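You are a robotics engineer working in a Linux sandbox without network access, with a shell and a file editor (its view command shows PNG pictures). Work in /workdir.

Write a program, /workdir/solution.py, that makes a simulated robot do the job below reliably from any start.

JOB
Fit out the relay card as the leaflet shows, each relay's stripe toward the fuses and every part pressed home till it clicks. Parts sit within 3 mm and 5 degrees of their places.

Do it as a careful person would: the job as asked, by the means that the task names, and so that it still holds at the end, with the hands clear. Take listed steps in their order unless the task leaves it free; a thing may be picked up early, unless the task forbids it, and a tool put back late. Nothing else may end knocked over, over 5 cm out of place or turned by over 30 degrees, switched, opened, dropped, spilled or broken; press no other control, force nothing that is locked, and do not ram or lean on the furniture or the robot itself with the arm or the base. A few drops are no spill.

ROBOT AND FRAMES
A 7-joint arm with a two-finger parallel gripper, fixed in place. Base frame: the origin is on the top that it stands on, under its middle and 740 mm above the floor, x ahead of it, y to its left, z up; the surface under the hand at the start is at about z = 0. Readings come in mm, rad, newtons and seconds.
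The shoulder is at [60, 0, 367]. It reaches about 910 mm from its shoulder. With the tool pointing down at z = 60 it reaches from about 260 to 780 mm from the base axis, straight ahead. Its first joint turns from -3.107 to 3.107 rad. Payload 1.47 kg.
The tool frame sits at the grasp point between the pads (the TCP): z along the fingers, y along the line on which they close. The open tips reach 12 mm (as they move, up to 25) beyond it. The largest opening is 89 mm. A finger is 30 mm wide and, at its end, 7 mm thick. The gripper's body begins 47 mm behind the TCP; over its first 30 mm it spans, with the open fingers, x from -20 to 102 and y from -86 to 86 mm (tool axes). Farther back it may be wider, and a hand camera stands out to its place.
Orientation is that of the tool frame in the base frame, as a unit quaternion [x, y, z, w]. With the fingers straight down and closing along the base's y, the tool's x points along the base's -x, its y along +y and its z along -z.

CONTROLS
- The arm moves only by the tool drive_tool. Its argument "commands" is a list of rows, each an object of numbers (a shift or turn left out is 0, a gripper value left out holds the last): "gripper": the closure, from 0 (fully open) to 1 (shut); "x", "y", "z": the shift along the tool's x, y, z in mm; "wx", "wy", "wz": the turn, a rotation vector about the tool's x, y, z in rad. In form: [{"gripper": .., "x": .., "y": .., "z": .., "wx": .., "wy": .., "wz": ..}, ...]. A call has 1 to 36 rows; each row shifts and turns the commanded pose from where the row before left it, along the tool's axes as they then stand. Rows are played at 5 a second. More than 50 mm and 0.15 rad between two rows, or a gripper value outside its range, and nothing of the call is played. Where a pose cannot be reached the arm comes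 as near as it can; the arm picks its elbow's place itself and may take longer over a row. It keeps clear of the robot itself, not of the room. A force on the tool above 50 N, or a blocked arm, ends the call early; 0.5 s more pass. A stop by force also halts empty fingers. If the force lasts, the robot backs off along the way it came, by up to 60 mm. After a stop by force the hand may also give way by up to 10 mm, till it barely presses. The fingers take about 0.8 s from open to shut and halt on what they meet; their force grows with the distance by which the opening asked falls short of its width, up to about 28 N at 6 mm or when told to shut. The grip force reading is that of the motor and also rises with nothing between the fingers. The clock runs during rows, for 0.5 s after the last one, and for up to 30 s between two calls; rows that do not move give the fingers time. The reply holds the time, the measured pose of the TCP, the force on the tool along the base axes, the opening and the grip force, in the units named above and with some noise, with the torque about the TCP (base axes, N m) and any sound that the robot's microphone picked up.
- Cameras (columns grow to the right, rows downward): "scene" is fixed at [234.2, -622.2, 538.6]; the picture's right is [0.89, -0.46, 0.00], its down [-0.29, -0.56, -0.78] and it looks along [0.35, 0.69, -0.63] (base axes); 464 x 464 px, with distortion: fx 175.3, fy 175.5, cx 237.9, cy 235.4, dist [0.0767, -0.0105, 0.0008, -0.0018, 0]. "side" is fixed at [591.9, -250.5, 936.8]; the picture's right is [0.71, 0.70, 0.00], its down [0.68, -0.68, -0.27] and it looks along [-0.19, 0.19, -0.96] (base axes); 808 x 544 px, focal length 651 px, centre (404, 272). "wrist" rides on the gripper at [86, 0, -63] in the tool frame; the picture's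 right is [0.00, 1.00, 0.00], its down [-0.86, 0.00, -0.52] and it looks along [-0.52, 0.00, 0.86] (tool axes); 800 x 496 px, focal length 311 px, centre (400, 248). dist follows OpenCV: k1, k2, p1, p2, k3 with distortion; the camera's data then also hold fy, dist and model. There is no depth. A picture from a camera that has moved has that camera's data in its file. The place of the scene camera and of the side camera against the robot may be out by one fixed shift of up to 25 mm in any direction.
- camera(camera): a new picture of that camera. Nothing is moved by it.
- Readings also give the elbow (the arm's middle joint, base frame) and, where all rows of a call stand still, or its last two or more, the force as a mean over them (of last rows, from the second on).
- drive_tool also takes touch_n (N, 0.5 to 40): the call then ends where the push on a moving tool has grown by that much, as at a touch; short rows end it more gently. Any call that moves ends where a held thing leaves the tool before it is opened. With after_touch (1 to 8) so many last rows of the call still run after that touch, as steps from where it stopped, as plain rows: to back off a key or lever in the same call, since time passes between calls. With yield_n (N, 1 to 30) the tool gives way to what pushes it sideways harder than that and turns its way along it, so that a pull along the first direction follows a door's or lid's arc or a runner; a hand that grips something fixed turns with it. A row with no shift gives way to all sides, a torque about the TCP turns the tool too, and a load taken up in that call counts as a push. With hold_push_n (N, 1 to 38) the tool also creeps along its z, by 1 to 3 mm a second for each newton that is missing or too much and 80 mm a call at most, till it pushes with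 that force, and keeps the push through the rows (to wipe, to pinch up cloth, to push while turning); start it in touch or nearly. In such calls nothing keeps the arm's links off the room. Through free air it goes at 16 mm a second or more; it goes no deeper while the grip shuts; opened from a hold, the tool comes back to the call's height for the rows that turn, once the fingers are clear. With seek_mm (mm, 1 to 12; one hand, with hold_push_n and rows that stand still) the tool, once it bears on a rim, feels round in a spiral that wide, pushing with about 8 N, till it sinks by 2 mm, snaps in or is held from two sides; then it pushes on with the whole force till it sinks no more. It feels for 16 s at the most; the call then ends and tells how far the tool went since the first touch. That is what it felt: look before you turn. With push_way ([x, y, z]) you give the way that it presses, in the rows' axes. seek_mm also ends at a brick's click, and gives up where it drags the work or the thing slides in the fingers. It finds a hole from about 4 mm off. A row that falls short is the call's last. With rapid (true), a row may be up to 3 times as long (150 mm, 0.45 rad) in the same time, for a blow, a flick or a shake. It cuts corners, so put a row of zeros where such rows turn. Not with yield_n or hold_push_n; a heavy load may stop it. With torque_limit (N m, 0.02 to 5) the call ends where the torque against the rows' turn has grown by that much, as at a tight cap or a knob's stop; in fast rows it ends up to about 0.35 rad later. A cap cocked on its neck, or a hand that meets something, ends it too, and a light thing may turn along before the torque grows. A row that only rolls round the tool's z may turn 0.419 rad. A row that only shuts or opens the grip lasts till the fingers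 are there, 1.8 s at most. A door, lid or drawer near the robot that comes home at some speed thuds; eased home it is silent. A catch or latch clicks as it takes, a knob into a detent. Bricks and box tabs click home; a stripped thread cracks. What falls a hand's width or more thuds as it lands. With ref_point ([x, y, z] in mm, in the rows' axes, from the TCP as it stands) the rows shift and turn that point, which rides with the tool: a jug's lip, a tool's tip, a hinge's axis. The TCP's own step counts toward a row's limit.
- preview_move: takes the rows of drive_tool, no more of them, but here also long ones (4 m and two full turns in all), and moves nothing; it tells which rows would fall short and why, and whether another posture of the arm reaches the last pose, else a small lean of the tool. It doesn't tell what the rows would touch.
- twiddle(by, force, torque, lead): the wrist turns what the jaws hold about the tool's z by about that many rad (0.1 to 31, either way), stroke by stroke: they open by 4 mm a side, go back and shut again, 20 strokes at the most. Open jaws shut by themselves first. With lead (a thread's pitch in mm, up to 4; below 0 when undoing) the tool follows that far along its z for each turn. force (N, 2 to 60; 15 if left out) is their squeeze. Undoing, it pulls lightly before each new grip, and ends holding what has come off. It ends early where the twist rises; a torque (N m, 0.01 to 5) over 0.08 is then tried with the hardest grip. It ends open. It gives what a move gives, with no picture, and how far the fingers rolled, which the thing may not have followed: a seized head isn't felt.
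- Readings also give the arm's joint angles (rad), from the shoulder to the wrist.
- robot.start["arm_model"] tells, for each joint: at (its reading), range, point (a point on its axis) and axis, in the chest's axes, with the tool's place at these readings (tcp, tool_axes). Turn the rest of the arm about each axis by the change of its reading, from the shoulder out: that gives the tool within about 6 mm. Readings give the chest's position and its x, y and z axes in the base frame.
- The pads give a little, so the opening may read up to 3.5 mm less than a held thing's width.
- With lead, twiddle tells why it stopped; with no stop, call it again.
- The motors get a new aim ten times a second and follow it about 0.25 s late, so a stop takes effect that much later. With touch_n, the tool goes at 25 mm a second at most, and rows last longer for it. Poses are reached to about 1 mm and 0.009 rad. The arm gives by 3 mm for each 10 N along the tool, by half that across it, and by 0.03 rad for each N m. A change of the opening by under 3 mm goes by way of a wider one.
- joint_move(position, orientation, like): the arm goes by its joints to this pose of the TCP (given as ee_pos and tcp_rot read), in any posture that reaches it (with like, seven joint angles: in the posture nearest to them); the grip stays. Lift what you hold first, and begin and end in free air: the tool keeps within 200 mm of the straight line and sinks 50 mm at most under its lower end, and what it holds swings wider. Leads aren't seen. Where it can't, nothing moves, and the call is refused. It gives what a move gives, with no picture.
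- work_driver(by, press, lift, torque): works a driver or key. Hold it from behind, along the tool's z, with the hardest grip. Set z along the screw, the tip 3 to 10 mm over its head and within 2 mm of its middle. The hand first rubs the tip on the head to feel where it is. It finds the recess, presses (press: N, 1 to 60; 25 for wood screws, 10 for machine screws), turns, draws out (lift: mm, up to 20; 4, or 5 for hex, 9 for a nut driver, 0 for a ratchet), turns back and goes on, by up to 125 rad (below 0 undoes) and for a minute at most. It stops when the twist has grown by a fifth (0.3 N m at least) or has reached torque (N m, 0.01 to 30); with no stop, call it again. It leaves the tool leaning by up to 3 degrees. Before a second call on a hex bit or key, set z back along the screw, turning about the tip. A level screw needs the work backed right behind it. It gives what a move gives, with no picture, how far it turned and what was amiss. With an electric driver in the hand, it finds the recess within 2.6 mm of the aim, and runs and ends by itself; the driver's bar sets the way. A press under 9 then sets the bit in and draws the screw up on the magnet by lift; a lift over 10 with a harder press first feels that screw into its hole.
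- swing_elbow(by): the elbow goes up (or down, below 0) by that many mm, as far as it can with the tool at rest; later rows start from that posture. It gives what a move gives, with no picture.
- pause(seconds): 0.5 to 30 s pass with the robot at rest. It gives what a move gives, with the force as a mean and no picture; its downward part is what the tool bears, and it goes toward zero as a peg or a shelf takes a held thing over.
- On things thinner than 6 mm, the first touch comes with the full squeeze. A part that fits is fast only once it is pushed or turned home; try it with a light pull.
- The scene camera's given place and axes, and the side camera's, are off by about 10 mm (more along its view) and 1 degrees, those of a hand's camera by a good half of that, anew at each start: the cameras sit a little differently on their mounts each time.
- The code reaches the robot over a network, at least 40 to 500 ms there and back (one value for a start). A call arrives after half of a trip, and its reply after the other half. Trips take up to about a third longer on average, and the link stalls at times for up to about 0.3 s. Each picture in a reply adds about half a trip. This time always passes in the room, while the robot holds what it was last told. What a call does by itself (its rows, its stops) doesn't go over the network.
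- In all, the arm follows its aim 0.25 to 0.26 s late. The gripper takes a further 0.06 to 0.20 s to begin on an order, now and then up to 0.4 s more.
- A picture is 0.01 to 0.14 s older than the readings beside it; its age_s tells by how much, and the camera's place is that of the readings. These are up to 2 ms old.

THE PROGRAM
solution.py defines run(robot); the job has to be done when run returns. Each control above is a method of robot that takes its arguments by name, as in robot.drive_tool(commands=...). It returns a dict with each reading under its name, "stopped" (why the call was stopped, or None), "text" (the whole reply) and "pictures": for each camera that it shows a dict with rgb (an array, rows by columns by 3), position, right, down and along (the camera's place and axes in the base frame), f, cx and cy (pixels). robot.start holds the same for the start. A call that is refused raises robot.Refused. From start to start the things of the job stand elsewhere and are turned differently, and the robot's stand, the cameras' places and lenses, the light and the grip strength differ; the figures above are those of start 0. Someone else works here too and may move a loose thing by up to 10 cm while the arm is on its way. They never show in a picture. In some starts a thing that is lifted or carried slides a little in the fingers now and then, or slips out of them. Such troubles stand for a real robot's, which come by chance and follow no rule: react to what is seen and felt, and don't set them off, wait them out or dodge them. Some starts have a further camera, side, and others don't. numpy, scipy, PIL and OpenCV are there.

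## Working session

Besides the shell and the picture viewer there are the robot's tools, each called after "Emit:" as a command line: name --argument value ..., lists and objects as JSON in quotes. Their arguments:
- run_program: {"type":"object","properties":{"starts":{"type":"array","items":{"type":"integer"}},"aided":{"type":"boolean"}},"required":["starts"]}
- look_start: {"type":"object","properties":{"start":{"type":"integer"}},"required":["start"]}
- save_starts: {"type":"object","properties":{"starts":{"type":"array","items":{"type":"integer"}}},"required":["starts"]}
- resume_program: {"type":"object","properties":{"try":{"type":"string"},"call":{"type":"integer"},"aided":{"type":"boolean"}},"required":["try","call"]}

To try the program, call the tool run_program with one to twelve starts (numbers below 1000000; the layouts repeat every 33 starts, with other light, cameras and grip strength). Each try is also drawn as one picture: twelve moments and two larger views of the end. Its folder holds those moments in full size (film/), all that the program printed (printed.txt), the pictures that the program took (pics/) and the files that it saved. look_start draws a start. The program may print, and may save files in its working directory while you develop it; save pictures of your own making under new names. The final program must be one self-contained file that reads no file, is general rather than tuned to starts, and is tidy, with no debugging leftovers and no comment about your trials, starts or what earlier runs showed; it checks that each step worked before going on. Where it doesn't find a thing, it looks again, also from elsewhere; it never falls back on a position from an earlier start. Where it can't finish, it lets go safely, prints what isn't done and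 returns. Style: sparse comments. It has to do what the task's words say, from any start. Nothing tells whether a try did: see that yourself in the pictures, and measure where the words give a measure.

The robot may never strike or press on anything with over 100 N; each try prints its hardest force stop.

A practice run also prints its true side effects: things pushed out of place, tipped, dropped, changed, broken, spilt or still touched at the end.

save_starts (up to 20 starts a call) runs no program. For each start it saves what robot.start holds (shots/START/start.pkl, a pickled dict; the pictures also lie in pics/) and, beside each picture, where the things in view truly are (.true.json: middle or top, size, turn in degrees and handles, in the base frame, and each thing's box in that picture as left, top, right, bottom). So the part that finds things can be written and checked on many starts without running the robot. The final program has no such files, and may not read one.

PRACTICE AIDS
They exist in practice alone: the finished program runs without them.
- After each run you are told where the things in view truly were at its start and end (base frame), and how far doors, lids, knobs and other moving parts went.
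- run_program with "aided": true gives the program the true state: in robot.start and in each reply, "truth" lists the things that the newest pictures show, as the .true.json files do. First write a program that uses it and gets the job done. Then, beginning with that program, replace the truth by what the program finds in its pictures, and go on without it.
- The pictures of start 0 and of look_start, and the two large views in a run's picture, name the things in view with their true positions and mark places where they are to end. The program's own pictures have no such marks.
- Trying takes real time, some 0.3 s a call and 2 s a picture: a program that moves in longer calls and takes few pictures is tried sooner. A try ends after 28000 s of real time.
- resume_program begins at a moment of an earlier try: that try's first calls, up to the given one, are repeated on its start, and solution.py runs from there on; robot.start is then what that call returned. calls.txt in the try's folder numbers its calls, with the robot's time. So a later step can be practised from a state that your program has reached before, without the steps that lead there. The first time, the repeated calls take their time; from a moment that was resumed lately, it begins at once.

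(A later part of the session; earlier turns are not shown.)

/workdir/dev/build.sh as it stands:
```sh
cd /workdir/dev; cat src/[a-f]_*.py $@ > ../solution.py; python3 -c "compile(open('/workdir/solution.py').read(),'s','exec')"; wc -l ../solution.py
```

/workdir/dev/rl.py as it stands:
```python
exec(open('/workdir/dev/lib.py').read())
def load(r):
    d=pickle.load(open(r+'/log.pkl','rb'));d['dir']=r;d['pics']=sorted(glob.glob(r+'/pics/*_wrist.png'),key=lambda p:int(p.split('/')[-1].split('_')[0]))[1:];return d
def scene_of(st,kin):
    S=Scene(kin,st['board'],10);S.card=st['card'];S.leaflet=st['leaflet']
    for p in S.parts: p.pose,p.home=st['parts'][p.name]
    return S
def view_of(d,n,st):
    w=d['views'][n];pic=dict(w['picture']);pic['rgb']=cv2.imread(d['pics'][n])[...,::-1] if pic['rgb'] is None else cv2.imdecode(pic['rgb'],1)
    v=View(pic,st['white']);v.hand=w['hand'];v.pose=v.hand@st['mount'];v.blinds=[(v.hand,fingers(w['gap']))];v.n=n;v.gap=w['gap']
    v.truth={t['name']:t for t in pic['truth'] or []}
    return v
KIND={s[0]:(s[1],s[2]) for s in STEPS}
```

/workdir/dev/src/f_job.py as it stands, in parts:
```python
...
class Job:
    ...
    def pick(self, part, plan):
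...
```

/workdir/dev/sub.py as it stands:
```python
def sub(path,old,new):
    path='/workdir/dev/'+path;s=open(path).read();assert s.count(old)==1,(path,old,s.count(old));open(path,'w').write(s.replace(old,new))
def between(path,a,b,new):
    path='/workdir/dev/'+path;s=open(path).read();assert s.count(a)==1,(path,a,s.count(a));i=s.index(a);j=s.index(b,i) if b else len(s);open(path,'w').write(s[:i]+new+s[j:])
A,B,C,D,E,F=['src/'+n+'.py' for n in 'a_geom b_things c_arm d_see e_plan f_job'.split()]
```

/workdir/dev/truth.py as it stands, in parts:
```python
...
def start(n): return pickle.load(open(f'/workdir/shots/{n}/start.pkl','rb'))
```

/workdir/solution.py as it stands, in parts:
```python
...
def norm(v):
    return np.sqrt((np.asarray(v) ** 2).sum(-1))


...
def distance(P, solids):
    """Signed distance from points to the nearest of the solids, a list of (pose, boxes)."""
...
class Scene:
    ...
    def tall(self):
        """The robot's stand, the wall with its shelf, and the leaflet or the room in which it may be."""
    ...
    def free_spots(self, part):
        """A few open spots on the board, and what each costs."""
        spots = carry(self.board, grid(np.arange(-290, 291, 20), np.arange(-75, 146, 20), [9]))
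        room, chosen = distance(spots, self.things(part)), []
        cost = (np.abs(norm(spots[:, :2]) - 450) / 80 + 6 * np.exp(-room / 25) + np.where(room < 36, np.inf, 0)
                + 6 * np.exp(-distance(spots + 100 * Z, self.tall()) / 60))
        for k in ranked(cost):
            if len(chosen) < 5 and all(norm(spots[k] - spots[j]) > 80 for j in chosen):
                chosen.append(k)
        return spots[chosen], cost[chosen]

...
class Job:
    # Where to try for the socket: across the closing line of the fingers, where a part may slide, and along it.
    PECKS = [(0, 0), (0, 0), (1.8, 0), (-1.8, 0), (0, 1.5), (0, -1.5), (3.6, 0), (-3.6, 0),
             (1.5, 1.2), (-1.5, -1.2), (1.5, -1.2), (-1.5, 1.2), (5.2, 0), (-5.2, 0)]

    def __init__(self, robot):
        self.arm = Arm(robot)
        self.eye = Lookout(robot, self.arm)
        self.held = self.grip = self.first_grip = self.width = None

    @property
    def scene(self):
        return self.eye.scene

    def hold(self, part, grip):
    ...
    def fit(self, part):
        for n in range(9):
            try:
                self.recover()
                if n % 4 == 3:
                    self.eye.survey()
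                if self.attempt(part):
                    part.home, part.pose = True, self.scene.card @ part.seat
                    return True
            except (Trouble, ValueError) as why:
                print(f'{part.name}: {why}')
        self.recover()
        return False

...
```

```bash
cd /workdir/dev; cat > /tmp/e.py <<'E'
exec(open('/workdir/dev/sub.py').read())
sub(E,'''        """A few open spots on the board, and what each costs."""''','''        """A few open spots on the board for the held part, and what each costs."""''')
sub(E,'''                + 6 * np.exp(-distance(spots + 100 * Z, self.tall()) / 60))
''','''                + 6 * np.exp(-distance(spots + 100 * Z, self.tall()) / 60) + norm(spots - part.tried[-1][:3, 3]) / 300)
''')
sub(F,'''             (1.5, 1.2), (-1.5, -1.2), (1.5, -1.2), (-1.5, 1.2), (5.2, 0), (-5.2, 0)]
''','''             (1.5, 1.2), (-1.5, -1.2), (1.5, -1.2), (-1.5, 1.2), (5.2, 0), (-5.2, 0)]
    # Seconds without a newly fitted part after which the job is given up.
    PATIENCE = 2400
''')
sub(F,'''        self.held = self.grip = self.first_grip = self.width = None
''','''        self.held = self.grip = self.first_grip = self.width = None
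        self.last_fitted = robot.start['time_s']
''')
sub(F,'''        for n in range(9):
            try:
''','''        for n in range(9):
            if self.arm.now['time_s'] > self.last_fitted + self.PATIENCE:
                break
            try:
''')
sub(F,'''                    part.home, part.pose = True, self.scene.card @ part.seat
''','''                    part.home, part.pose = True, self.scene.card @ part.seat
                    self.last_fitted = self.arm.now['time_s']
''')
E
python3 /tmp/e.py; sh build.sh; python3 lint.py; awk 'length>120' src/*.py; cp -r src src_v6
grep -c "DEV\|truth" ../solution.py
```

```text
1655 ../solution.py
unused run
0
```

Emit:
run_program --starts '[221,222,223,224,225,226,227,228,229,230]'

```text
start 221: the program ran to its end; ended at 949 s after 518 calls; force stops 0; side effects: none; picture: runs/025_start221/film.png
truly, at the start (base frame, mm): orange relay middle [464.0, 375.0, 27.0], turned -157.0 degrees; blue relay middle [389.0, 385.0, 27.0], turned -104.0 degrees; white relay middle [289.0, 442.0, 27.0], turned -85.0 degrees; red fuse middle [639.0, 379.0, 14.0], turned 85.0 degrees; yellow fuse middle [738.0, 155.0, 9.0], turned -90.0 degrees; green fuse middle [460.0, 430.0, 14.0], turned 107.0 degrees; short terminal block middle [701.0, 123.0, 13.0], turned 99.0 degrees; long terminal block middle [741.0, 391.0, 22.0], turned -141.0 degrees; relay card leaflet middle [436.0, 581.0, 133.0], turned 0.0 degrees; relay card middle [430.0, 275.0, 25.0], turned 0.0 degrees; relay kit board middle [430.0, 310.0, 12.0], turned 0.0 degrees
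truly, at the end (base frame, mm): orange relay middle [365.0, 306.0, 49.0], turned 0.0 degrees; blue relay middle [430.0, 306.0, 49.0], turned 0.0 degrees; white relay middle [495.0, 306.0, 49.0], turned 0.0 degrees; red fuse middle [348.0, 246.0, 46.0], turned -180.0 degrees; yellow fuse middle [384.0, 246.0, 46.0], turned 0.0 degrees; green fuse middle [420.0, 246.0, 46.0], turned -180.0 degrees; short terminal block middle [464.0, 246.0, 42.0], turned 0.0 degrees; long terminal block middle [508.0, 246.0, 42.0], turned 0.0 degrees; relay card middle [430.0, 275.0, 25.0], turned 0.0 degrees; relay kit board middle [430.0, 310.0, 12.0], turned 0.0 degrees; relay card leaflet middle [436.0, 581.0, 133.0], turned 0.0 degrees
All parts are fitted.

start 222: the program ran to its end; ended at 812 s after 531 calls; force stops 0; side effects: none; picture: runs/025_start222/film.png
truly, at the start (base frame, mm): orange relay middle [70.0, 317.0, 27.0], turned -128.0 degrees; blue relay middle [312.0, 461.0, 18.0], turned -3.0 degrees; white relay middle [101.0, 434.0, 27.0], turned 148.0 degrees; red fuse middle [474.0, 435.0, 14.0], turned -178.0 degrees; yellow fuse middle [736.0, 327.0, 5.0], turned -124.0 degrees; green fuse middle [693.0, 299.0, 14.0], turned 37.0 degrees; short terminal block middle [628.0, 303.0, 22.0], turned -157.0 degrees; long terminal block middle [390.0, 420.0, 22.0], turned 173.0 degrees; relay card middle [380.0, 275.0, 25.0], turned 0.0 degrees; relay kit board middle [380.0, 310.0, 12.0], turned 0.0 degrees; relay card leaflet middle [380.0, 575.0, 133.0], turned 0.0 degrees
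truly, at the end (base frame, mm): orange relay middle [315.0, 306.0, 49.0], turned 0.0 degrees; blue relay middle [380.0, 306.0, 49.0], turned 0.0 degrees; white relay middle [445.0, 306.0, 49.0], turned 0.0 degrees; red fuse middle [298.0, 246.0, 46.0], turned 180.0 degrees; yellow fuse middle [334.0, 246.0, 46.0], turned 0.0 degrees; green fuse middle [370.0, 246.0, 46.0], turned 180.0 degrees; short terminal block middle [414.0, 246.0, 42.0], turned -180.0 degrees; long terminal block middle [458.0, 246.0, 42.0], turned 180.0 degrees; relay card middle [380.0, 275.0, 25.0], turned 0.0 degrees; relay kit board middle [380.0, 310.0, 12.0], turned 0.0 degrees; relay card leaflet middle [380.0, 575.0, 133.0], turned 0.0 degrees
All parts are fitted.

start 223: the program ran to its end; ended at 1002 s after 627 calls; force stops 0; side effects: none; picture: runs/025_start223/film.png
truly, at the start (base frame, mm): orange relay middle [254.0, 30.0, 27.0], turned -173.0 degrees; blue relay middle [278.0, 252.0, 14.0], turned 22.0 degrees; white relay middle [417.0, 137.0, 27.0], turned -18.0 degrees; red fuse middle [651.0, -389.0, 5.0], turned 58.0 degrees; yellow fuse middle [549.0, 14.0, 14.0], turned -115.0 degrees; green fuse middle [550.0, -48.0, 14.0], turned 20.0 degrees; short terminal block middle [574.0, -242.0, 22.0], turned -171.0 degrees; long terminal block middle [415.0, -421.0, 13.0], turned -129.0 degrees; relay card middle [428.0, -110.0, 25.0], turned -45.0 degrees; relay kit board middle [453.0, -85.0, 12.0], turned -45.0 degrees; relay card leaflet middle [640.0, 102.0, 133.0], turned -45.0 degrees
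truly, at the end (base frame, mm): orange relay middle [404.0, -42.0, 49.0], turned -45.0 degrees; blue relay middle [450.0, -88.0, 49.0], turned -45.0 degrees; white relay middle [496.0, -134.0, 49.0], turned -45.0 degrees; red fuse middle [350.0, -72.0, 46.0], turned -45.0 degrees; yellow fuse middle [375.0, -98.0, 46.0], turned 135.0 degrees; green fuse middle [401.0, -123.0, 46.0], turned 135.0 degrees; short terminal block middle [432.0, -155.0, 42.0], turned -45.0 degrees; long terminal block middle [463.0, -185.0, 42.0], turned 135.0 degrees; relay card middle [428.0, -110.0, 25.0], turned -45.0 degrees; relay kit board middle [453.0, -85.0, 12.0], turned -45.0 degrees; relay card leaflet middle [640.0, 102.0, 133.0], turned -45.0 degrees
All parts are fitted.

start 224: the program ran to its end; ended at 810 s after 446 calls; force stops 0; side effects: none; picture: runs/025_start224/film.png
truly, at the start (base frame, mm): orange relay middle [322.0, 194.0, 27.0], turned 149.0 degrees; blue relay middle [171.0, 290.0, 27.0], turned -53.0 degrees; white relay middle [249.0, 381.0, 27.0], turned -126.0 degrees; red fuse middle [591.0, 125.0, 14.0], turned 111.0 degrees; yellow fuse middle [619.0, 395.0, 14.0], turned -65.0 degrees; green fuse middle [691.0, 362.0, 14.0], turned -86.0 degrees; short terminal block middle [786.0, 198.0, 22.0], turned 152.0 degrees; long terminal block middle [524.0, 372.0, 22.0], turned 39.0 degrees; relay card middle [480.0, 225.0, 25.0], turned 0.0 degrees; relay kit board middle [480.0, 260.0, 12.0], turned 0.0 degrees; relay card leaflet middle [481.0, 525.0, 133.0], turned 1.0 degrees
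truly, at the end (base frame, mm): orange relay middle [415.0, 256.0, 49.0], turned 0.0 degrees; blue relay middle [480.0, 256.0, 49.0], turned 0.0 degrees; white relay middle [545.0, 256.0, 49.0], turned 0.0 degrees; red fuse middle [399.0, 196.0, 46.0], turned 0.0 degrees; yellow fuse middle [435.0, 196.0, 46.0], turned -180.0 degrees; green fuse middle [471.0, 196.0, 46.0], turned -180.0 degrees; short terminal block middle [515.0, 196.0, 42.0], turned 0.0 degrees; long terminal block middle [559.0, 196.0, 42.0], turned 0.0 degrees; relay card middle [480.0, 225.0, 25.0], turned 0.0 degrees; relay kit board middle [480.0, 260.0, 12.0], turned 0.0 degrees; relay card leaflet middle [481.0, 525.0, 133.0], turned 1.0 degrees
All parts are fitted.

start 225: the program ran to its end; ended at 896 s after 528 calls; force stops 0; side effects: none; picture: runs/025_start225/film.png
truly, at the start (base frame, mm): orange relay middle [384.0, -68.0, 27.0], turned -174.0 degrees; blue relay middle [387.0, -119.0, 27.0], turned 128.0 degrees; white relay middle [434.0, 52.0, 27.0], turned -11.0 degrees; red fuse middle [304.0, -577.0, 5.0], turned -111.0 degrees; yellow fuse middle [370.0, -338.0, 14.0], turned -146.0 degrees; green fuse middle [180.0, -401.0, 14.0], turned -12.0 degrees; short terminal block middle [247.0, -630.0, 13.0], turned 26.0 degrees; long terminal block middle [401.0, -549.0, 22.0], turned -147.0 degrees; relay card middle [275.0, -230.0, 25.0], turned -90.0 degrees; relay kit board middle [310.0, -230.0, 12.0], turned -90.0 degrees
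truly, at the end (base frame, mm): orange relay middle [306.0, -165.0, 49.0], turned -90.0 degrees; blue relay middle [306.0, -230.0, 49.0], turned -90.0 degrees; white relay middle [306.0, -295.0, 49.0], turned -90.0 degrees; red fuse middle [246.0, -148.0, 46.0], turned 90.0 degrees; yellow fuse middle [246.0, -184.0, 46.0], turned 90.0 degrees; green fuse middle [246.0, -220.0, 46.0], turned 90.0 degrees; short terminal block middle [246.0, -264.0, 42.0], turned -90.0 degrees; long terminal block middle [246.0, -308.0, 42.0], turned 90.0 degrees; relay card middle [275.0, -230.0, 25.0], turned -90.0 degrees; relay kit board middle [310.0, -230.0, 12.0], turned -90.0 degrees; relay card leaflet middle [572.0, -163.0, 133.0], turned -91.0 degrees
short terminal block: it is no longer where it was
All parts are fitted.

start 226: the program ran to its end; ended at 1103 s after 690 calls; force stops 0; side effects: none; picture: runs/025_start226/film.png
truly, at the start (base frame, mm): orange relay middle [295.0, -137.0, 27.0], turned 35.0 degrees; blue relay middle [434.0, -129.0, 27.0], turned -57.0 degrees; white relay middle [446.0, 18.0, 18.0], turned 97.0 degrees; red fuse middle [292.0, -630.0, 14.0], turned -72.0 degrees; yellow fuse middle [147.0, -548.0, 5.0], turned 129.0 degrees; green fuse middle [178.0, -311.0, 14.0], turned -11.0 degrees; short terminal block middle [265.0, -729.0, 13.0], turned 28.0 degrees; long terminal block middle [198.0, -683.0, 17.0], turned -4.0 degrees; relay card leaflet middle [575.0, -318.0, 133.0], turned -91.0 degrees; relay card middle [275.0, -330.0, 25.0], turned -90.0 degrees; relay kit board middle [310.0, -330.0, 12.0], turned -90.0 degrees
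truly, at the end (base frame, mm): orange relay middle [306.0, -265.0, 49.0], turned -90.0 degrees; blue relay middle [306.0, -330.0, 49.0], turned -90.0 degrees; white relay middle [306.0, -395.0, 49.0], turned -90.0 degrees; red fuse middle [246.0, -248.0, 46.0], turned 90.0 degrees; yellow fuse middle [246.0, -284.0, 46.0], turned 90.0 degrees; green fuse middle [246.0, -320.0, 46.0], turned 90.0 degrees; short terminal block middle [246.0, -364.0, 42.0], turned -90.0 degrees; long terminal block middle [246.0, -408.0, 42.0], turned 90.0 degrees; relay card middle [275.0, -330.0, 25.0], turned -90.0 degrees; relay kit board middle [310.0, -330.0, 12.0], turned -90.0 degrees; relay card leaflet middle [575.0, -318.0, 133.0], turned -91.0 degrees
long terminal block: it has slipped out of the fingers
All parts are fitted.

start 227: the program ran to its end; ended at 1344 s after 821 calls; force stops 0; side effects: none; picture: runs/025_start227/film.png
truly, at the start (base frame, mm): orange relay middle [246.0, 75.0, 18.0], turned 121.0 degrees; blue relay middle [455.0, 6.0, 27.0], turned -7.0 degrees; white relay middle [606.0, -90.0, 27.0], turned -16.0 degrees; red fuse middle [660.0, -222.0, 14.0], turned -50.0 degrees; yellow fuse middle [801.0, -288.0, 14.0], turned 6.0 degrees; green fuse middle [607.0, -152.0, 14.0], turned 93.0 degrees; short terminal block middle [524.0, -450.0, 13.0], turned 172.0 degrees; long terminal block middle [664.0, -320.0, 22.0], turned 106.0 degrees; relay card middle [499.0, -180.0, 25.0], turned -45.0 degrees; relay kit board middle [523.0, -155.0, 12.0], turned -45.0 degrees; relay card leaflet middle [710.0, 32.0, 133.0], turned -45.0 degrees
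truly, at the end (base frame, mm): orange relay middle [475.0, -113.0, 49.0], turned -45.0 degrees; blue relay middle [521.0, -158.0, 49.0], turned -45.0 degrees; white relay middle [566.0, -204.0, 50.0], turned -45.0 degrees; red fuse middle [420.0, -143.0, 46.0], turned 135.0 degrees; yellow fuse middle [446.0, -168.0, 46.0], turned -45.0 degrees; green fuse middle [471.0, -194.0, 46.0], turned 135.0 degrees; short terminal block middle [503.0, -225.0, 42.0], turned -45.0 degrees; long terminal block middle [533.0, -256.0, 42.0], turned -45.0 degrees; relay card middle [499.0, -180.0, 25.0], turned -45.0 degrees; relay kit board middle [523.0, -156.0, 12.0], turned -45.0 degrees; relay card leaflet middle [710.0, 32.0, 133.0], turned -45.0 degrees
orange relay: it is no longer where it was
yellow fuse: it sits badly in the fingers
yellow fuse: it has slipped out of the fingers
All parts are fitted.

start 228: the program ran to its end; ended at 887 s after 582 calls; force stops 0; side effects: none; picture: runs/025_start228/film.png
truly, at the start (base frame, mm): orange relay middle [205.0, 256.0, 14.0], turned 148.0 degrees; blue relay middle [318.0, 71.0, 27.0], turned -58.0 degrees; white relay middle [249.0, 319.0, 18.0], turned -85.0 degrees; red fuse middle [724.0, -217.0, 8.0], turned 135.0 degrees; yellow fuse middle [772.0, -185.0, 5.0], turned -18.0 degrees; green fuse middle [546.0, -253.0, 14.0], turned 131.0 degrees; short terminal block middle [580.0, 80.0, 8.0], turned 40.0 degrees; long terminal block middle [461.0, -272.0, 8.0], turned -127.0 degrees; relay card middle [428.0, -39.0, 25.0], turned -45.0 degrees; relay kit board middle [453.0, -14.0, 12.0], turned -45.0 degrees
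truly, at the end (base frame, mm): orange relay middle [404.0, 29.0, 49.0], turned -45.0 degrees; blue relay middle [450.0, -17.0, 49.0], turned -45.0 degrees; white relay middle [496.0, -63.0, 49.0], turned -45.0 degrees; red fuse middle [350.0, -1.0, 46.0], turned 135.0 degrees; yellow fuse middle [375.0, -27.0, 46.0], turned 135.0 degrees; green fuse middle [401.0, -52.0, 46.0], turned 135.0 degrees; short terminal block middle [432.0, -83.0, 42.0], turned 135.0 degrees; long terminal block middle [463.0, -114.0, 42.0], turned 135.0 degrees; relay card middle [428.0, -39.0, 25.0], turned -45.0 degrees; relay kit board middle [453.0, -14.0, 12.0], turned -45.0 degrees; relay card leaflet middle [631.0, 189.0, 133.0], turned -45.0 degrees
All parts are fitted.

start 229: the program ran to its end; ended at 894 s after 579 calls; force stops 0; side effects: none; picture: runs/025_start229/film.png
truly, at the start (base frame, mm): orange relay middle [225.0, 373.0, 27.0], turned -111.0 degrees; blue relay middle [416.0, 331.0, 27.0], turned 169.0 degrees; white relay middle [277.0, 378.0, 27.0], turned 175.0 degrees; red fuse middle [597.0, 148.0, 14.0], turned -7.0 degrees; yellow fuse middle [681.0, 264.0, 14.0], turned 114.0 degrees; green fuse middle [451.0, 127.0, 14.0], turned 88.0 degrees; short terminal block middle [749.0, 199.0, 12.0], turned -77.0 degrees; long terminal block middle [690.0, 332.0, 22.0], turned -51.0 degrees; relay card middle [380.0, 225.0, 25.0], turned 0.0 degrees; relay kit board middle [380.0, 260.0, 12.0], turned 0.0 degrees; relay card leaflet middle [361.0, 522.0, 133.0], turned 3.0 degrees
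truly, at the end (base frame, mm): orange relay middle [315.0, 256.0, 49.0], turned 0.0 degrees; blue relay middle [380.0, 256.0, 49.0], turned 0.0 degrees; white relay middle [445.0, 256.0, 50.0], turned 0.0 degrees; red fuse middle [298.0, 196.0, 46.0], turned 0.0 degrees; yellow fuse middle [334.0, 196.0, 46.0], turned -180.0 degrees; green fuse middle [370.0, 196.0, 46.0], turned -180.0 degrees; short terminal block middle [414.0, 196.0, 42.0], turned 180.0 degrees; long terminal block middle [458.0, 196.0, 42.0], turned 180.0 degrees; relay card middle [380.0, 225.0, 25.0], turned 0.0 degrees; relay kit board middle [380.0, 260.0, 12.0], turned 0.0 degrees; relay card leaflet middle [361.0, 522.0, 133.0], turned 3.0 degrees
yellow fuse: it is no longer where it was
All parts are fitted.

start 230: the program ran to its end; ended at 864 s after 579 calls; force stops 0; side effects: none; picture: runs/025_start230/film.png
truly, at the start (base frame, mm): orange relay middle [452.0, 397.0, 27.0], turned -134.0 degrees; blue relay middle [331.0, 399.0, 27.0], turned -91.0 degrees; white relay middle [468.0, 175.0, 27.0], turned 60.0 degrees; red fuse middle [623.0, 296.0, 14.0], turned 116.0 degrees; yellow fuse middle [636.0, 357.0, 14.0], turned 112.0 degrees; green fuse middle [565.0, 392.0, 14.0], turned 51.0 degrees; short terminal block middle [696.0, 396.0, 22.0], turned 96.0 degrees; long terminal block middle [337.0, 335.0, 22.0], turned 16.0 degrees; relay card middle [480.0, 275.0, 25.0], turned 0.0 degrees; relay kit board middle [480.0, 310.0, 12.0], turned 0.0 degrees; relay card leaflet middle [490.0, 571.0, 133.0], turned -2.0 degrees
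truly, at the end (base frame, mm): orange relay middle [415.0, 306.0, 49.0], turned 0.0 degrees; blue relay middle [480.0, 306.0, 49.0], turned 0.0 degrees; white relay middle [545.0, 306.0, 49.0], turned 0.0 degrees; red fuse middle [398.0, 246.0, 46.0], turned 0.0 degrees; yellow fuse middle [434.0, 246.0, 46.0], turned -180.0 degrees; green fuse middle [470.0, 246.0, 46.0], turned -180.0 degrees; short terminal block middle [514.0, 246.0, 42.0], turned 0.0 degrees; long terminal block middle [558.0, 246.0, 42.0], turned 0.0 degrees; relay card middle [480.0, 275.0, 25.0], turned 0.0 degrees; relay kit board middle [480.0, 310.0, 12.0], turned 0.0 degrees; relay card leaflet middle [490.0, 571.0, 133.0], turned -2.0 degrees
red fuse: the grip missed it
yellow fuse: it is no longer where it was
All parts are fitted.
```

```bash
cd /workdir/dev; cat > t_z.py <<'E'
exec(open('rl.py').read())
C=collections.Counter()
for r in sorted(sum([glob.glob('../runs/%s_*'%p) for p in ('019','020','021')],[])):
    d=load(r);L=d['log'];snapped={}
    for x in L:
        if x['f']=='attempt': name=x['args'][1][1]
        if x['f']=='drive_tool' and 'snap' in str(x['out'].get('heard')): snapped[name]=1
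    last={t['name']:t for w in d['views'] for t in w['picture']['truth'] or []}
    for n in 'orange relay','blue relay','white relay':
        if last[n]['centre'][2]>45: C[n in snapped,last[n]['centre'][2],last[n]['tilt']]+=1
print('(clicked, z, tilt):',sorted(C.items()))
ims=[cv2.imread(p) for s in (227,229) for p in sorted(glob.glob('../runs/025_start%d/pics/*_wrist.png'%s),key=lambda p:int(p.split('/')[-1].split('_')[0]))[-2:]]
cv2.imwrite('a.jpg',np.vstack([np.hstack(ims[:2]),np.hstack(ims[2:])]))
E
python3 t_z.py
```

```text
(clicked, z, tilt): [((False, 50.0, 3), 1), ((True, 49.0, 0), 38), ((True, 49.0, 1), 44), ((True, 49.0, 2), 2), ((True, 50.0, 0), 1), ((True, 50.0, 1), 1), ((True, 50.0, 2), 3)]
```

View /workdir/dev/a.jpg

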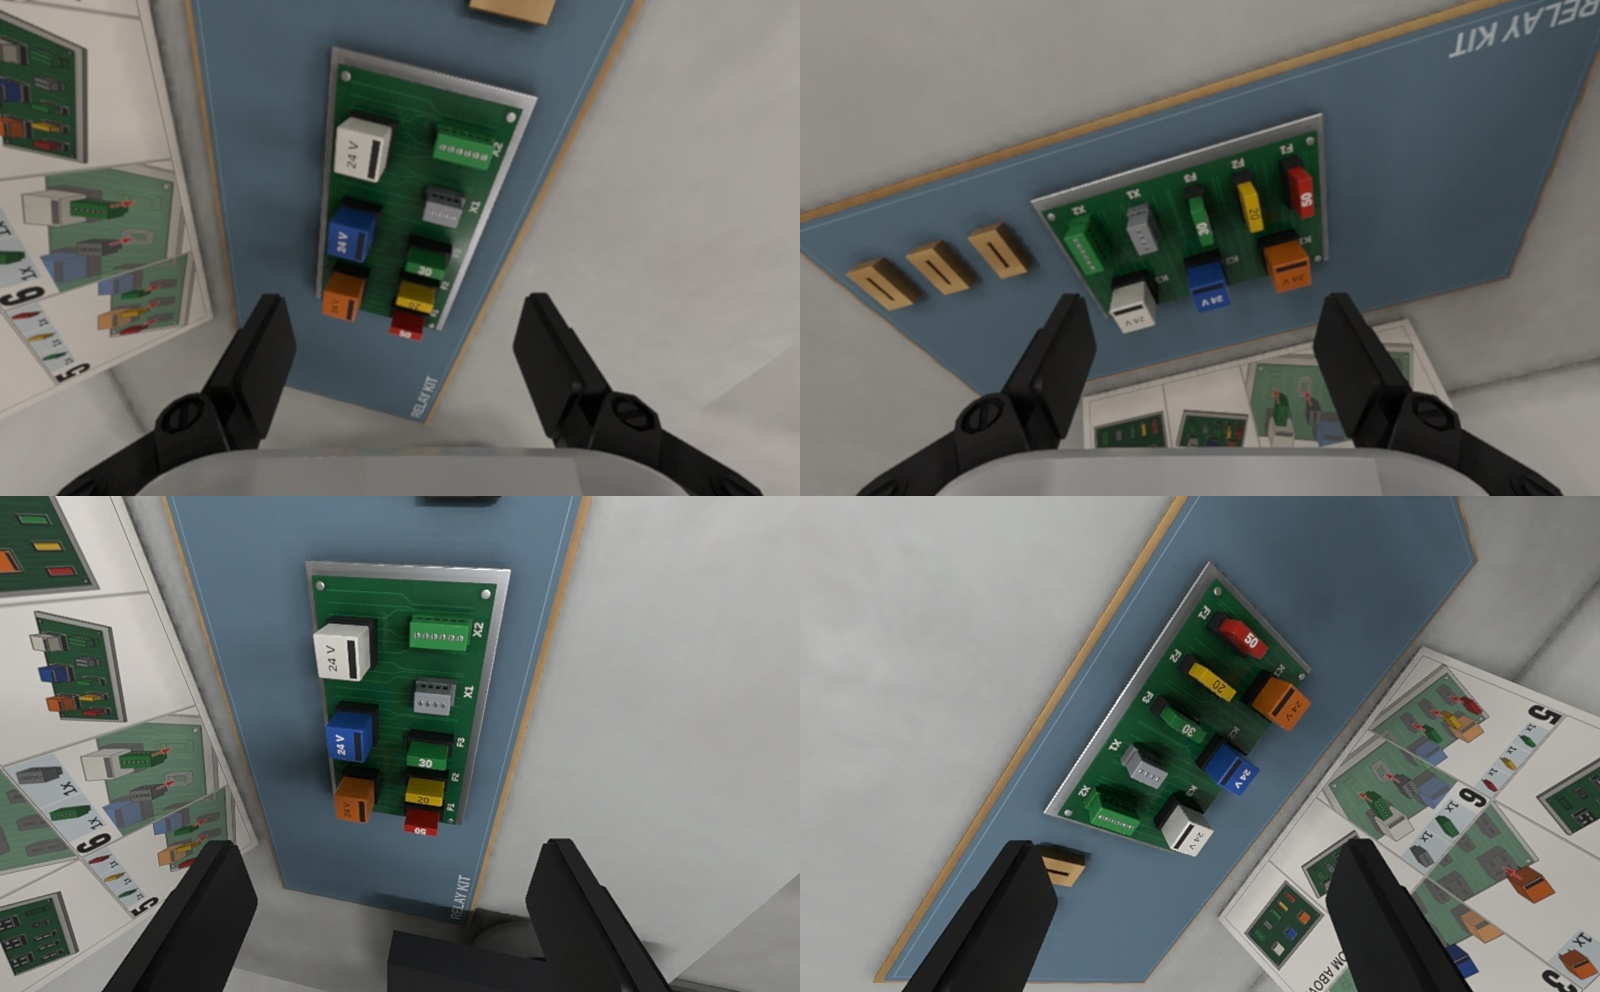

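```bash
cd /workdir/dev; cat > t_seq.py <<'E'
import glob,re,sys,pickle
# A press is the only step with 4+ drive calls straight after a joint move and no picture, other than a set-down, which follows a pick.
def events(r):
    s=''.join({'drive_tool':'D','joint_move':'J','camera':'C'}[l.split()[3]] for l in open(r+'/calls.txt'))
    out=''
    for seg in s.split('C'):
        if re.fullmatch(r'D{0,3}J+D',seg): out+='.'
        elif re.fullmatch(r'D{4,}J+D',seg): out+='G'
        elif re.fullmatch(r'D{4,}J+D{4,}J+D',seg): out+='s'
        elif re.fullmatch(r'D{1,2}J+D{4,}J+D',seg): out+='P'
        elif re.fullmatch(r'D+',seg): out+='h'
        else: out+='?'
    return out
for r in sorted(sum([glob.glob('../runs/%s*'%p) for p in sys.argv[1:]],[])):
    e=events(r)
    try: n=sum(x['f']=='press' for x in pickle.load(open(r+'/log.pkl','rb'))['log'])
    except OSError: n=''
    print(r[8:],e.count('P'),n,re.sub(r'\.+',lambda m:str(len(m[0])),re.sub(r'Gh+G','I',e)) if n=='' else '')
E
python3 t_seq.py 020 022 025
```

```text
020_start136 1 0 
020_start139 0 0 
020_start163 0 0 
020_start164 1 0 
020_start165 0 0 
020_start167 0 0 
020_start174 12 12 
020_start180 1 1 
020_start185 1 0 
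020_start191 0 0 
022_start200 7  16I6I6I13s3I6?5P2P8P2P2P2P8P3s6I6s3I6I6I5?
022_start201 0  16?6I6I6I6I6I6I6I6I5?
022_start202 0  16I156?
022_start203 1  16?6I6I6?6I6s3I6s3I6s3I6I5P6I5?
022_start204 1  16I6I6I6I6s3I6s3I6I6I5P5?
022_start205 0  16I6I6I6I6s3I6s3I6I6I5?
022_start206 2  16I6I6I6s3I6s3GP3I6s3I9PhhG6I5?
022_start207 0  16I6I6?3?6s9I6s3I6?6s3I6I6I6I5?
022_start208 0  16I6I6I6I6s3I6s3I12I6I5?
022_start209 0  16I6I6I6s3I6s3I6s3I6I6I5?
025_start221 0  16I6I6I6s3I6s3I6s3I6I6I5?
025_start222 1  16I6s3I6I6s3I6s3I6I2P6I6I5?
025_start223 2  19s3I6I6I6s3I6s3I6s3I2P6I6I5P5?
025_start224 1  16I6I6I6I6I6I6I6I5P5?
025_start225 0  16I6I6I6s3I6s3I6I13I6I5?
025_start226 0  16I6I6I6s3I6s3I12s3I6I6?21s3I5?
025_start227 0  23I6I6I6s3I6s3Gh7s9s3I6s3I30I15I5?
025_start228 0  16s3I6I6I6I6s3I6s3I6s3I6I5?
025_start229 1  16I6I6I6s3I9?3I6I12s3I6I5P5?
025_start230 0  16I6I6I6G6s3I9?3I6s3I6I6I5?
```

Emit:
run_program --starts '[231,232,233,235,236,238,239,240,245,247]'

```text
start 231: the program ran to its end; ended at 957 s after 641 calls; force stops 0; side effects: none; picture: runs/026_start231/film.png
truly, at the start (base frame, mm): orange relay middle [484.0, 74.0, 27.0], turned -175.0 degrees; blue relay middle [439.0, 111.0, 27.0], turned 144.0 degrees; white relay middle [270.0, 50.0, 27.0], turned -31.0 degrees; red fuse middle [573.0, -3.0, 14.0], turned -162.0 degrees; yellow fuse middle [652.0, -62.0, 14.0], turned -25.0 degrees; green fuse middle [555.0, -291.0, 14.0], turned 10.0 degrees; short terminal block middle [680.0, -220.0, 22.0], turned -175.0 degrees; long terminal block middle [515.0, -239.0, 22.0], turned -173.0 degrees; relay card middle [428.0, -39.0, 25.0], turned -45.0 degrees; relay kit board middle [453.0, -14.0, 12.0], turned -45.0 degrees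; relay card leaflet middle [640.0, 173.0, 133.0], turned -45.0 degrees
truly, at the end (base frame, mm): orange relay middle [404.0, 29.0, 49.0], turned -45.0 degrees; blue relay middle [450.0, -17.0, 49.0], turned -45.0 degrees; white relay middle [496.0, -63.0, 49.0], turned -45.0 degrees; red fuse middle [350.0, -1.0, 46.0], turned 135.0 degrees; yellow fuse middle [375.0, -27.0, 46.0], turned 135.0 degrees; green fuse middle [401.0, -52.0, 46.0], turned 135.0 degrees; short terminal block middle [432.0, -83.0, 42.0], turned -45.0 degrees; long terminal block middle [463.0, -114.0, 42.0], turned 135.0 degrees; relay card middle [428.0, -39.0, 25.0], turned -45.0 degrees; relay kit board middle [453.0, -14.0, 12.0], turned -45.0 degrees; relay card leaflet middle [640.0, 173.0, 133.0], turned -45.0 degrees
long terminal block: it has slipped out of the fingers
All parts are fitted.

start 232: the program ran to its end; ended at 973 s after 615 calls; force stops 0; side effects: none; picture: runs/026_start232/film.png
truly, at the start (base frame, mm): orange relay middle [431.0, 129.0, 27.0], turned 173.0 degrees; blue relay middle [424.0, -76.0, 27.0], turned 151.0 degrees; white relay middle [352.0, 262.0, 18.0], turned -59.0 degrees; red fuse middle [415.0, -226.0, 14.0], turned 58.0 degrees; yellow fuse middle [403.0, -464.0, 10.0], turned 94.0 degrees; green fuse middle [370.0, -275.0, 14.0], turned -114.0 degrees; short terminal block middle [185.0, -283.0, 22.0], turned -153.0 degrees; long terminal block middle [159.0, -337.0, 18.0], turned 80.0 degrees; relay card leaflet middle [578.0, -151.0, 133.0], turned -89.0 degrees; relay kit board middle [310.0, -130.0, 12.0], turned -90.0 degrees; relay card middle [275.0, -130.0, 25.0], turned -90.0 degrees
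truly, at the end (base frame, mm): orange relay middle [306.0, -65.0, 49.0], turned -90.0 degrees; blue relay middle [306.0, -130.0, 49.0], turned -90.0 degrees; white relay middle [306.0, -195.0, 49.0], turned -90.0 degrees; red fuse middle [246.0, -48.0, 46.0], turned 90.0 degrees; yellow fuse middle [246.0, -84.0, 46.0], turned -90.0 degrees; green fuse middle [246.0, -120.0, 46.0], turned 90.0 degrees; short terminal block middle [246.0, -164.0, 42.0], turned -90.0 degrees; long terminal block middle [246.0, -208.0, 42.0], turned -90.0 degrees; relay card middle [275.0, -130.0, 25.0], turned -90.0 degrees; relay kit board middle [310.0, -130.0, 12.0], turned -90.0 degrees; relay card leaflet middle [578.0, -151.0, 133.0], turned -89.0 degrees
yellow fuse: it has slipped out of the fingers
yellow fuse: it has slipped out of the fingers
All parts are fitted.

start 233: the program ran to its end; ended at 1142 s after 704 calls; force stops 0; side effects: none; picture: runs/026_start233/film.png
truly, at the start (base frame, mm): orange relay middle [342.0, 91.0, 27.0], turned -99.0 degrees; blue relay middle [294.0, 30.0, 27.0], turned 96.0 degrees; white relay middle [188.0, 214.0, 18.0], turned -76.0 degrees; red fuse middle [594.0, -6.0, 14.0], turned 59.0 degrees; yellow fuse middle [574.0, -353.0, 9.0], turned 34.0 degrees; green fuse middle [565.0, -47.0, 14.0], turned -128.0 degrees; short terminal block middle [716.0, -80.0, 22.0], turned 90.0 degrees; long terminal block middle [691.0, -290.0, 22.0], turned -14.0 degrees; relay card middle [463.0, -74.0, 25.0], turned -45.0 degrees; relay kit board middle [488.0, -49.0, 12.0], turned -45.0 degrees; relay card leaflet middle [675.0, 138.0, 133.0], turned -45.0 degrees
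truly, at the end (base frame, mm): orange relay middle [439.0, -6.0, 49.0], turned -45.0 degrees; blue relay middle [485.0, -52.0, 49.0], turned -45.0 degrees; white relay middle [531.0, -98.0, 49.0], turned -45.0 degrees; red fuse middle [385.0, -37.0, 46.0], turned 135.0 degrees; yellow fuse middle [411.0, -62.0, 46.0], turned -45.0 degrees; green fuse middle [436.0, -88.0, 46.0], turned 135.0 degrees; short terminal block middle [467.0, -119.0, 42.0], turned 135.0 degrees; long terminal block middle [498.0, -150.0, 42.0], turned 135.0 degrees; relay card middle [464.0, -74.0, 25.0], turned -45.0 degrees; relay kit board middle [488.0, -49.0, 12.0], turned -45.0 degrees; relay card leaflet middle [675.0, 138.0, 133.0], turned -45.0 degrees
white relay: it is no longer where it was
red fuse: it has slipped out of the fingers
yellow fuse: it has slipped out of the fingers
yellow fuse: it has slipped out of the fingers
All parts are fitted.

start 235: the program ran to its end; ended at 967 s after 645 calls; force stops 0; side effects: none; picture: runs/026_start235/film.png
truly, at the start (base frame, mm): orange relay middle [670.0, -234.0, 27.0], turned -144.0 degrees; blue relay middle [713.0, -498.0, 14.0], turned 173.0 degrees; white relay middle [502.0, -422.0, 27.0], turned 30.0 degrees; red fuse middle [545.0, -365.0, 14.0], turned -101.0 degrees; yellow fuse middle [318.0, -385.0, 14.0], turned 151.0 degrees; green fuse middle [169.0, -151.0, 7.0], turned -79.0 degrees; short terminal block middle [343.0, -425.0, 22.0], turned 115.0 degrees; long terminal block middle [610.0, -286.0, 22.0], turned -11.0 degrees; relay card middle [470.0, -275.0, 25.0], turned -180.0 degrees; relay kit board middle [470.0, -310.0, 12.0], turned -180.0 degrees; relay card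 leaflet middle [462.0, -576.0, 133.0], turned 180.0 degrees
truly, at the end (base frame, mm): orange relay middle [536.0, -306.0, 49.0], turned -180.0 degrees; blue relay middle [471.0, -306.0, 49.0], turned 180.0 degrees; white relay middle [405.0, -306.0, 49.0], turned 180.0 degrees; red fuse middle [553.0, -246.0, 46.0], turned -180.0 degrees; yellow fuse middle [517.0, -246.0, 46.0], turned 0.0 degrees; green fuse middle [481.0, -246.0, 46.0], turned 0.0 degrees; short terminal block middle [437.0, -246.0, 42.0], turned 0.0 degrees; long terminal block middle [393.0, -246.0, 42.0], turned 0.0 degrees; relay card middle [471.0, -275.0, 25.0], turned -180.0 degrees; relay kit board middle [471.0, -310.0, 12.0], turned -180.0 degrees; relay card leaflet middle [462.0, -576.0, 133.0], turned 180.0 degrees
yellow fuse: it has slipped out of the fingers
yellow fuse: it has slid too far in the fingers
All parts are fitted.

start 236: the program ran to its end; ended at 822 s after 527 calls; force stops 0; side effects: none; picture: runs/026_start236/film.png
truly, at the start (base frame, mm): orange relay middle [189.0, 302.0, 27.0], turned -144.0 degrees; blue relay middle [330.0, 422.0, 27.0], turned 110.0 degrees; white relay middle [158.0, 467.0, 18.0], turned 146.0 degrees; red fuse middle [669.0, 208.0, 14.0], turned -146.0 degrees; yellow fuse middle [806.0, 269.0, 5.0], turned -41.0 degrees; green fuse middle [638.0, 307.0, 14.0], turned -25.0 degrees; short terminal block middle [389.0, 441.0, 22.0], turned -36.0 degrees; long terminal block middle [638.0, 415.0, 22.0], turned -103.0 degrees; relay card middle [430.0, 275.0, 25.0], turned 0.0 degrees
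truly, at the end (base frame, mm): orange relay middle [366.0, 306.0, 49.0], turned 0.0 degrees; blue relay middle [430.0, 306.0, 49.0], turned 0.0 degrees; white relay middle [496.0, 306.0, 49.0], turned 0.0 degrees; red fuse middle [348.0, 246.0, 46.0], turned 180.0 degrees; yellow fuse middle [384.0, 246.0, 46.0], turned 180.0 degrees; green fuse middle [420.0, 246.0, 46.0], turned 180.0 degrees; short terminal block middle [464.0, 246.0, 42.0], turned 0.0 degrees; long terminal block middle [508.0, 246.0, 42.0], turned 180.0 degrees; relay card middle [430.0, 275.0, 25.0], turned 0.0 degrees; relay kit board middle [430.0, 310.0, 12.0], turned 0.0 degrees; relay card leaflet middle [426.0, 575.0, 133.0], turned 0.0 degrees
All parts are fitted.

start 238: the program ran to its end; ended at 806 s after 495 calls; force stops 0; side effects: none; picture: runs/026_start238/film.png
truly, at the start (base frame, mm): orange relay middle [329.0, 416.0, 27.0], turned 36.0 degrees; blue relay middle [93.0, 370.0, 18.0], turned 50.0 degrees; white relay middle [459.0, 447.0, 27.0], turned 116.0 degrees; red fuse middle [746.0, 193.0, 14.0], turned -132.0 degrees; yellow fuse middle [621.0, 184.0, 14.0], turned 65.0 degrees; green fuse middle [825.0, 315.0, 5.0], turned -51.0 degrees; short terminal block middle [623.0, 344.0, 22.0], turned 103.0 degrees; long terminal block middle [633.0, 296.0, 22.0], turned -63.0 degrees; relay card middle [480.0, 275.0, 25.0], turned 0.0 degrees; relay kit board middle [480.0, 310.0, 12.0], turned 0.0 degrees
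truly, at the end (base frame, mm): orange relay middle [415.0, 306.0, 49.0], turned 0.0 degrees; blue relay middle [480.0, 306.0, 49.0], turned 0.0 degrees; white relay middle [545.0, 306.0, 49.0], turned 0.0 degrees; red fuse middle [398.0, 246.0, 46.0], turned 0.0 degrees; yellow fuse middle [434.0, 246.0, 46.0], turned 180.0 degrees; green fuse middle [470.0, 246.0, 46.0], turned 0.0 degrees; short terminal block middle [514.0, 246.0, 42.0], turned 0.0 degrees; long terminal block middle [558.0, 246.0, 42.0], turned 180.0 degrees; relay card middle [480.0, 275.0, 25.0], turned 0.0 degrees; relay kit board middle [480.0, 310.0, 12.0], turned 0.0 degrees; relay card leaflet middle [480.0, 575.0, 133.0], turned 0.0 degrees
All parts are fitted.

start 239: the program ran to its end; ended at 1141 s after 658 calls; force stops 0; side effects: none; picture: runs/026_start239/film.png
truly, at the start (base frame, mm): orange relay middle [186.0, -227.0, 27.0], turned -99.0 degrees; blue relay middle [387.0, -275.0, 27.0], turned -178.0 degrees; white relay middle [310.0, -19.0, 18.0], turned 84.0 degrees; red fuse middle [324.0, -383.0, 14.0], turned -64.0 degrees; yellow fuse middle [235.0, -650.0, 14.0], turned 60.0 degrees; green fuse middle [386.0, -501.0, 14.0], turned -89.0 degrees; short terminal block middle [207.0, -788.0, 13.0], turned -136.0 degrees; long terminal block middle [254.0, -542.0, 22.0], turned 132.0 degrees; relay card middle [225.0, -380.0, 25.0], turned -90.0 degrees; relay kit board middle [260.0, -380.0, 12.0], turned -90.0 degrees; relay card leaflet middle [529.0, -418.0, 133.0], turned -90.0 degrees
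truly, at the end (base frame, mm): orange relay middle [256.0, -316.0, 49.0], turned -90.0 degrees; blue relay middle [256.0, -380.0, 49.0], turned -90.0 degrees; white relay middle [256.0, -446.0, 49.0], turned -90.0 degrees; red fuse middle [196.0, -298.0, 46.0], turned 90.0 degrees; yellow fuse middle [196.0, -334.0, 46.0], turned 90.0 degrees; green fuse middle [196.0, -370.0, 46.0], turned 90.0 degrees; short terminal block middle [196.0, -414.0, 42.0], turned 90.0 degrees; long terminal block middle [196.0, -458.0, 42.0], turned -90.0 degrees; relay card middle [225.0, -380.0, 25.0], turned -90.0 degrees; relay kit board middle [260.0, -380.0, 12.0], turned -90.0 degrees; relay card leaflet middle [529.0, -418.0, 133.0], turned -90.0 degrees
short terminal block: it is no longer where it was
All parts are fitted.

start 240: the program ran to its end; ended at 877 s after 511 calls; force stops 0; side effects: none; picture: runs/026_start240/film.png
truly, at the start (base frame, mm): orange relay middle [256.0, -279.0, 27.0], turned -151.0 degrees; blue relay middle [177.0, -259.0, 27.0], turned 52.0 degrees; white relay middle [231.0, -79.0, 18.0], turned 114.0 degrees; red fuse middle [112.0, -706.0, 11.0], turned 9.0 degrees; yellow fuse middle [386.0, -717.0, 14.0], turned 88.0 degrees; green fuse middle [101.0, -603.0, 7.0], turned 172.0 degrees; short terminal block middle [265.0, -598.0, 22.0], turned -55.0 degrees; long terminal block middle [269.0, -671.0, 22.0], turned -141.0 degrees; relay card middle [225.0, -430.0, 25.0], turned -90.0 degrees; relay kit board middle [260.0, -430.0, 12.0], turned -90.0 degrees
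truly, at the end (base frame, mm): orange relay middle [256.0, -365.0, 49.0], turned -90.0 degrees; blue relay middle [256.0, -430.0, 49.0], turned -90.0 degrees; white relay middle [256.0, -496.0, 49.0], turned -90.0 degrees; red fuse middle [196.0, -348.0, 46.0], turned 90.0 degrees; yellow fuse middle [196.0, -384.0, 46.0], turned 90.0 degrees; green fuse middle [196.0, -420.0, 46.0], turned -90.0 degrees; short terminal block middle [196.0, -464.0, 42.0], turned 90.0 degrees; long terminal block middle [196.0, -509.0, 42.0], turned 90.0 degrees; relay card middle [225.0, -430.0, 25.0], turned -90.0 degrees; relay kit board middle [260.0, -430.0, 12.0], turned -90.0 degrees; relay card leaflet middle [521.0, -440.0, 133.0], turned -89.0 degrees
red fuse: it is no longer where it was
All parts are fitted.

start 245: the program ran to its end; ended at 872 s after 563 calls; force stops 0; side effects: none; picture: runs/026_start245/film.png
truly, at the start (base frame, mm): orange relay middle [165.0, 348.0, 27.0], turned 128.0 degrees; blue relay middle [270.0, 433.0, 27.0], turned 4.0 degrees; white relay middle [238.0, 294.0, 27.0], turned -51.0 degrees; red fuse middle [814.0, 215.0, 9.0], turned 180.0 degrees; yellow fuse middle [497.0, 174.0, 14.0], turned 106.0 degrees; green fuse middle [603.0, 391.0, 14.0], turned 156.0 degrees; short terminal block middle [702.0, 323.0, 22.0], turned 81.0 degrees; long terminal block middle [406.0, 399.0, 22.0], turned -138.0 degrees; relay card middle [480.0, 275.0, 25.0], turned 0.0 degrees; relay kit board middle [480.0, 310.0, 12.0], turned 0.0 degrees
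truly, at the end (base frame, mm): orange relay middle [415.0, 306.0, 49.0], turned 0.0 degrees; blue relay middle [480.0, 306.0, 49.0], turned 0.0 degrees; white relay middle [545.0, 306.0, 49.0], turned 0.0 degrees; red fuse middle [398.0, 246.0, 46.0], turned 0.0 degrees; yellow fuse middle [434.0, 246.0, 46.0], turned -180.0 degrees; green fuse middle [470.0, 246.0, 46.0], turned -180.0 degrees; short terminal block middle [514.0, 246.0, 42.0], turned 0.0 degrees; long terminal block middle [558.0, 246.0, 42.0], turned -180.0 degrees; relay card middle [480.0, 275.0, 25.0], turned 0.0 degrees; relay kit board middle [480.0, 310.0, 12.0], turned 0.0 degrees; relay card leaflet middle [532.0, 582.0, 133.0], turned 0.0 degrees
green fuse: it has slipped out of the fingers
green fuse: it has slipped out of the fingers
All parts are fitted.

start 247: the program ran to its end; ended at 1088 s after 563 calls; force stops 0; side effects: none; picture: runs/026_start247/film.png
truly, at the start (base frame, mm): orange relay middle [-25.0, 288.0, 14.0], turned -39.0 degrees; blue relay middle [-76.0, 360.0, 18.0], turned 34.0 degrees; white relay middle [247.0, 352.0, 27.0], turned 45.0 degrees; red fuse middle [328.0, 395.0, 14.0], turned -88.0 degrees; yellow fuse middle [623.0, 289.0, 14.0], turned 63.0 degrees; green fuse middle [271.0, 400.0, 14.0], turned 114.0 degrees; short terminal block middle [566.0, 135.0, 22.0], turned -165.0 degrees; long terminal block middle [507.0, 97.0, 8.0], turned 101.0 degrees; relay card leaflet middle [330.0, 525.0, 133.0], turned 0.0 degrees; relay card middle [330.0, 225.0, 25.0], turned 0.0 degrees; relay kit board middle [330.0, 260.0, 12.0], turned 0.0 degrees
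truly, at the end (base frame, mm): orange relay middle [265.0, 256.0, 49.0], turned 0.0 degrees; blue relay middle [330.0, 256.0, 49.0], turned 0.0 degrees; white relay middle [395.0, 256.0, 49.0], turned 0.0 degrees; red fuse middle [248.0, 196.0, 46.0], turned 180.0 degrees; yellow fuse middle [284.0, 196.0, 46.0], turned 180.0 degrees; green fuse middle [320.0, 196.0, 46.0], turned 0.0 degrees; short terminal block middle [364.0, 196.0, 42.0], turned -180.0 degrees; long terminal block middle [408.0, 196.0, 42.0], turned 0.0 degrees; relay card middle [330.0, 225.0, 25.0], turned 0.0 degrees; relay kit board middle [330.0, 260.0, 12.0], turned 0.0 degrees; relay card leaflet middle [330.0, 525.0, 133.0], turned 0.0 degrees
white relay: it is no longer where it was
All parts are fitted.
```

```bash
cd /workdir/dev; python3 t_seq.py 026; cd ..; cmp solution.py runs/026_start247/solution.py && cmp solution.py runs/025_start221/solution.py && echo "final file = tried file"; cat runs/02[56]_*/printed.txt | sed 's/^[a-z ]*: //' | sort | uniq -c; grep -n "open(\|pickle\|truth\|import " solution.py; grep -n "#" solution.py | grep -v -- "-----"; ls -d runs/00[1-3]*; wc -l runs/001*/solution.py; head -c 700 runs/001*/solution.py; for r in runs/00*_* runs/010_*; do grep -L "truth" $r/solution.py; done
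```

```text
026_start231 1  16I6I6I6s3I6I6s3I6I6?6s3I11P5?
026_start232 0  16I6I6I6s3I6G6s3G9I6I6I6I5?
026_start233 1  16I6I13s3I6s3I6?6?3s9I6s3I6I5P6I5?
026_start235 2  16I6s3I6I6s3I6?6Ghs3I6I2P6I5P6I5?
026_start236 0  16I6I6I6s3I6s3I6s3I6I6I5?
026_start238 0  16I6I6I6I6s3I6s3I6I6I5?
026_start239 1  16I6I6I6s3I6s3I6s3I31I5P6I5?
026_start240 1  16I6I6I13I6s3I6I6I6I5P5?
026_start245 0  16I6I6I6s3I6I6?3s3?9I6I6I5?
026_start247 0  16s3I6I13I6I6s3I6s3I6I6I5?
final file = tried file
     20 All parts are fitted.
      1 it has slid too far in the fingers
     11 it has slipped out of the fingers
      8 it is no longer where it was
      1 it sits badly in the fingers
      1 the grip missed it
2:import collections
3:import contextlib
4:import functools
5:import itertools
7:import cv2
8:import numpy as np
9:from scipy.optimize import least_squares
10:from scipy.spatial.transform import Rotation as Rot
231:# Each kind's socket: width, length, height above the table, and its openings.
235:# The leaflet's steps, with each part's place on the card: x runs along the rows, y from the fuses to the relays.
520:# Hue, its tolerance and the least saturation of the coloured parts.
897:# A grip is the part's pose in the tool frame.
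900:# How unwelcome it is to leave a part upright, on each of its sides, or on its head.
909:        # Where it was looked for in vain, where grips on it failed, and the hand poses tried on it.
1381:    # Where to try for the socket: across the closing line of the fingers, where a part may slide, and along it.
1384:    # Seconds without a newly fitted part after which the job is given up.
1510:            # Legs that enter meet the catch about 5 mm short of home; legs beside the socket meet nothing.
1526:            # More force would only pry at a part that stays high or turns in the fingers.
runs/002_start1
runs/007_start0/solution.pywc: 'runs/001*/solution.py': No such file or directory
head: cannot open 'runs/001*/solution.py' for reading: No such file or directory
grep: runs/002_start1/solution.py: No such file or directory
```

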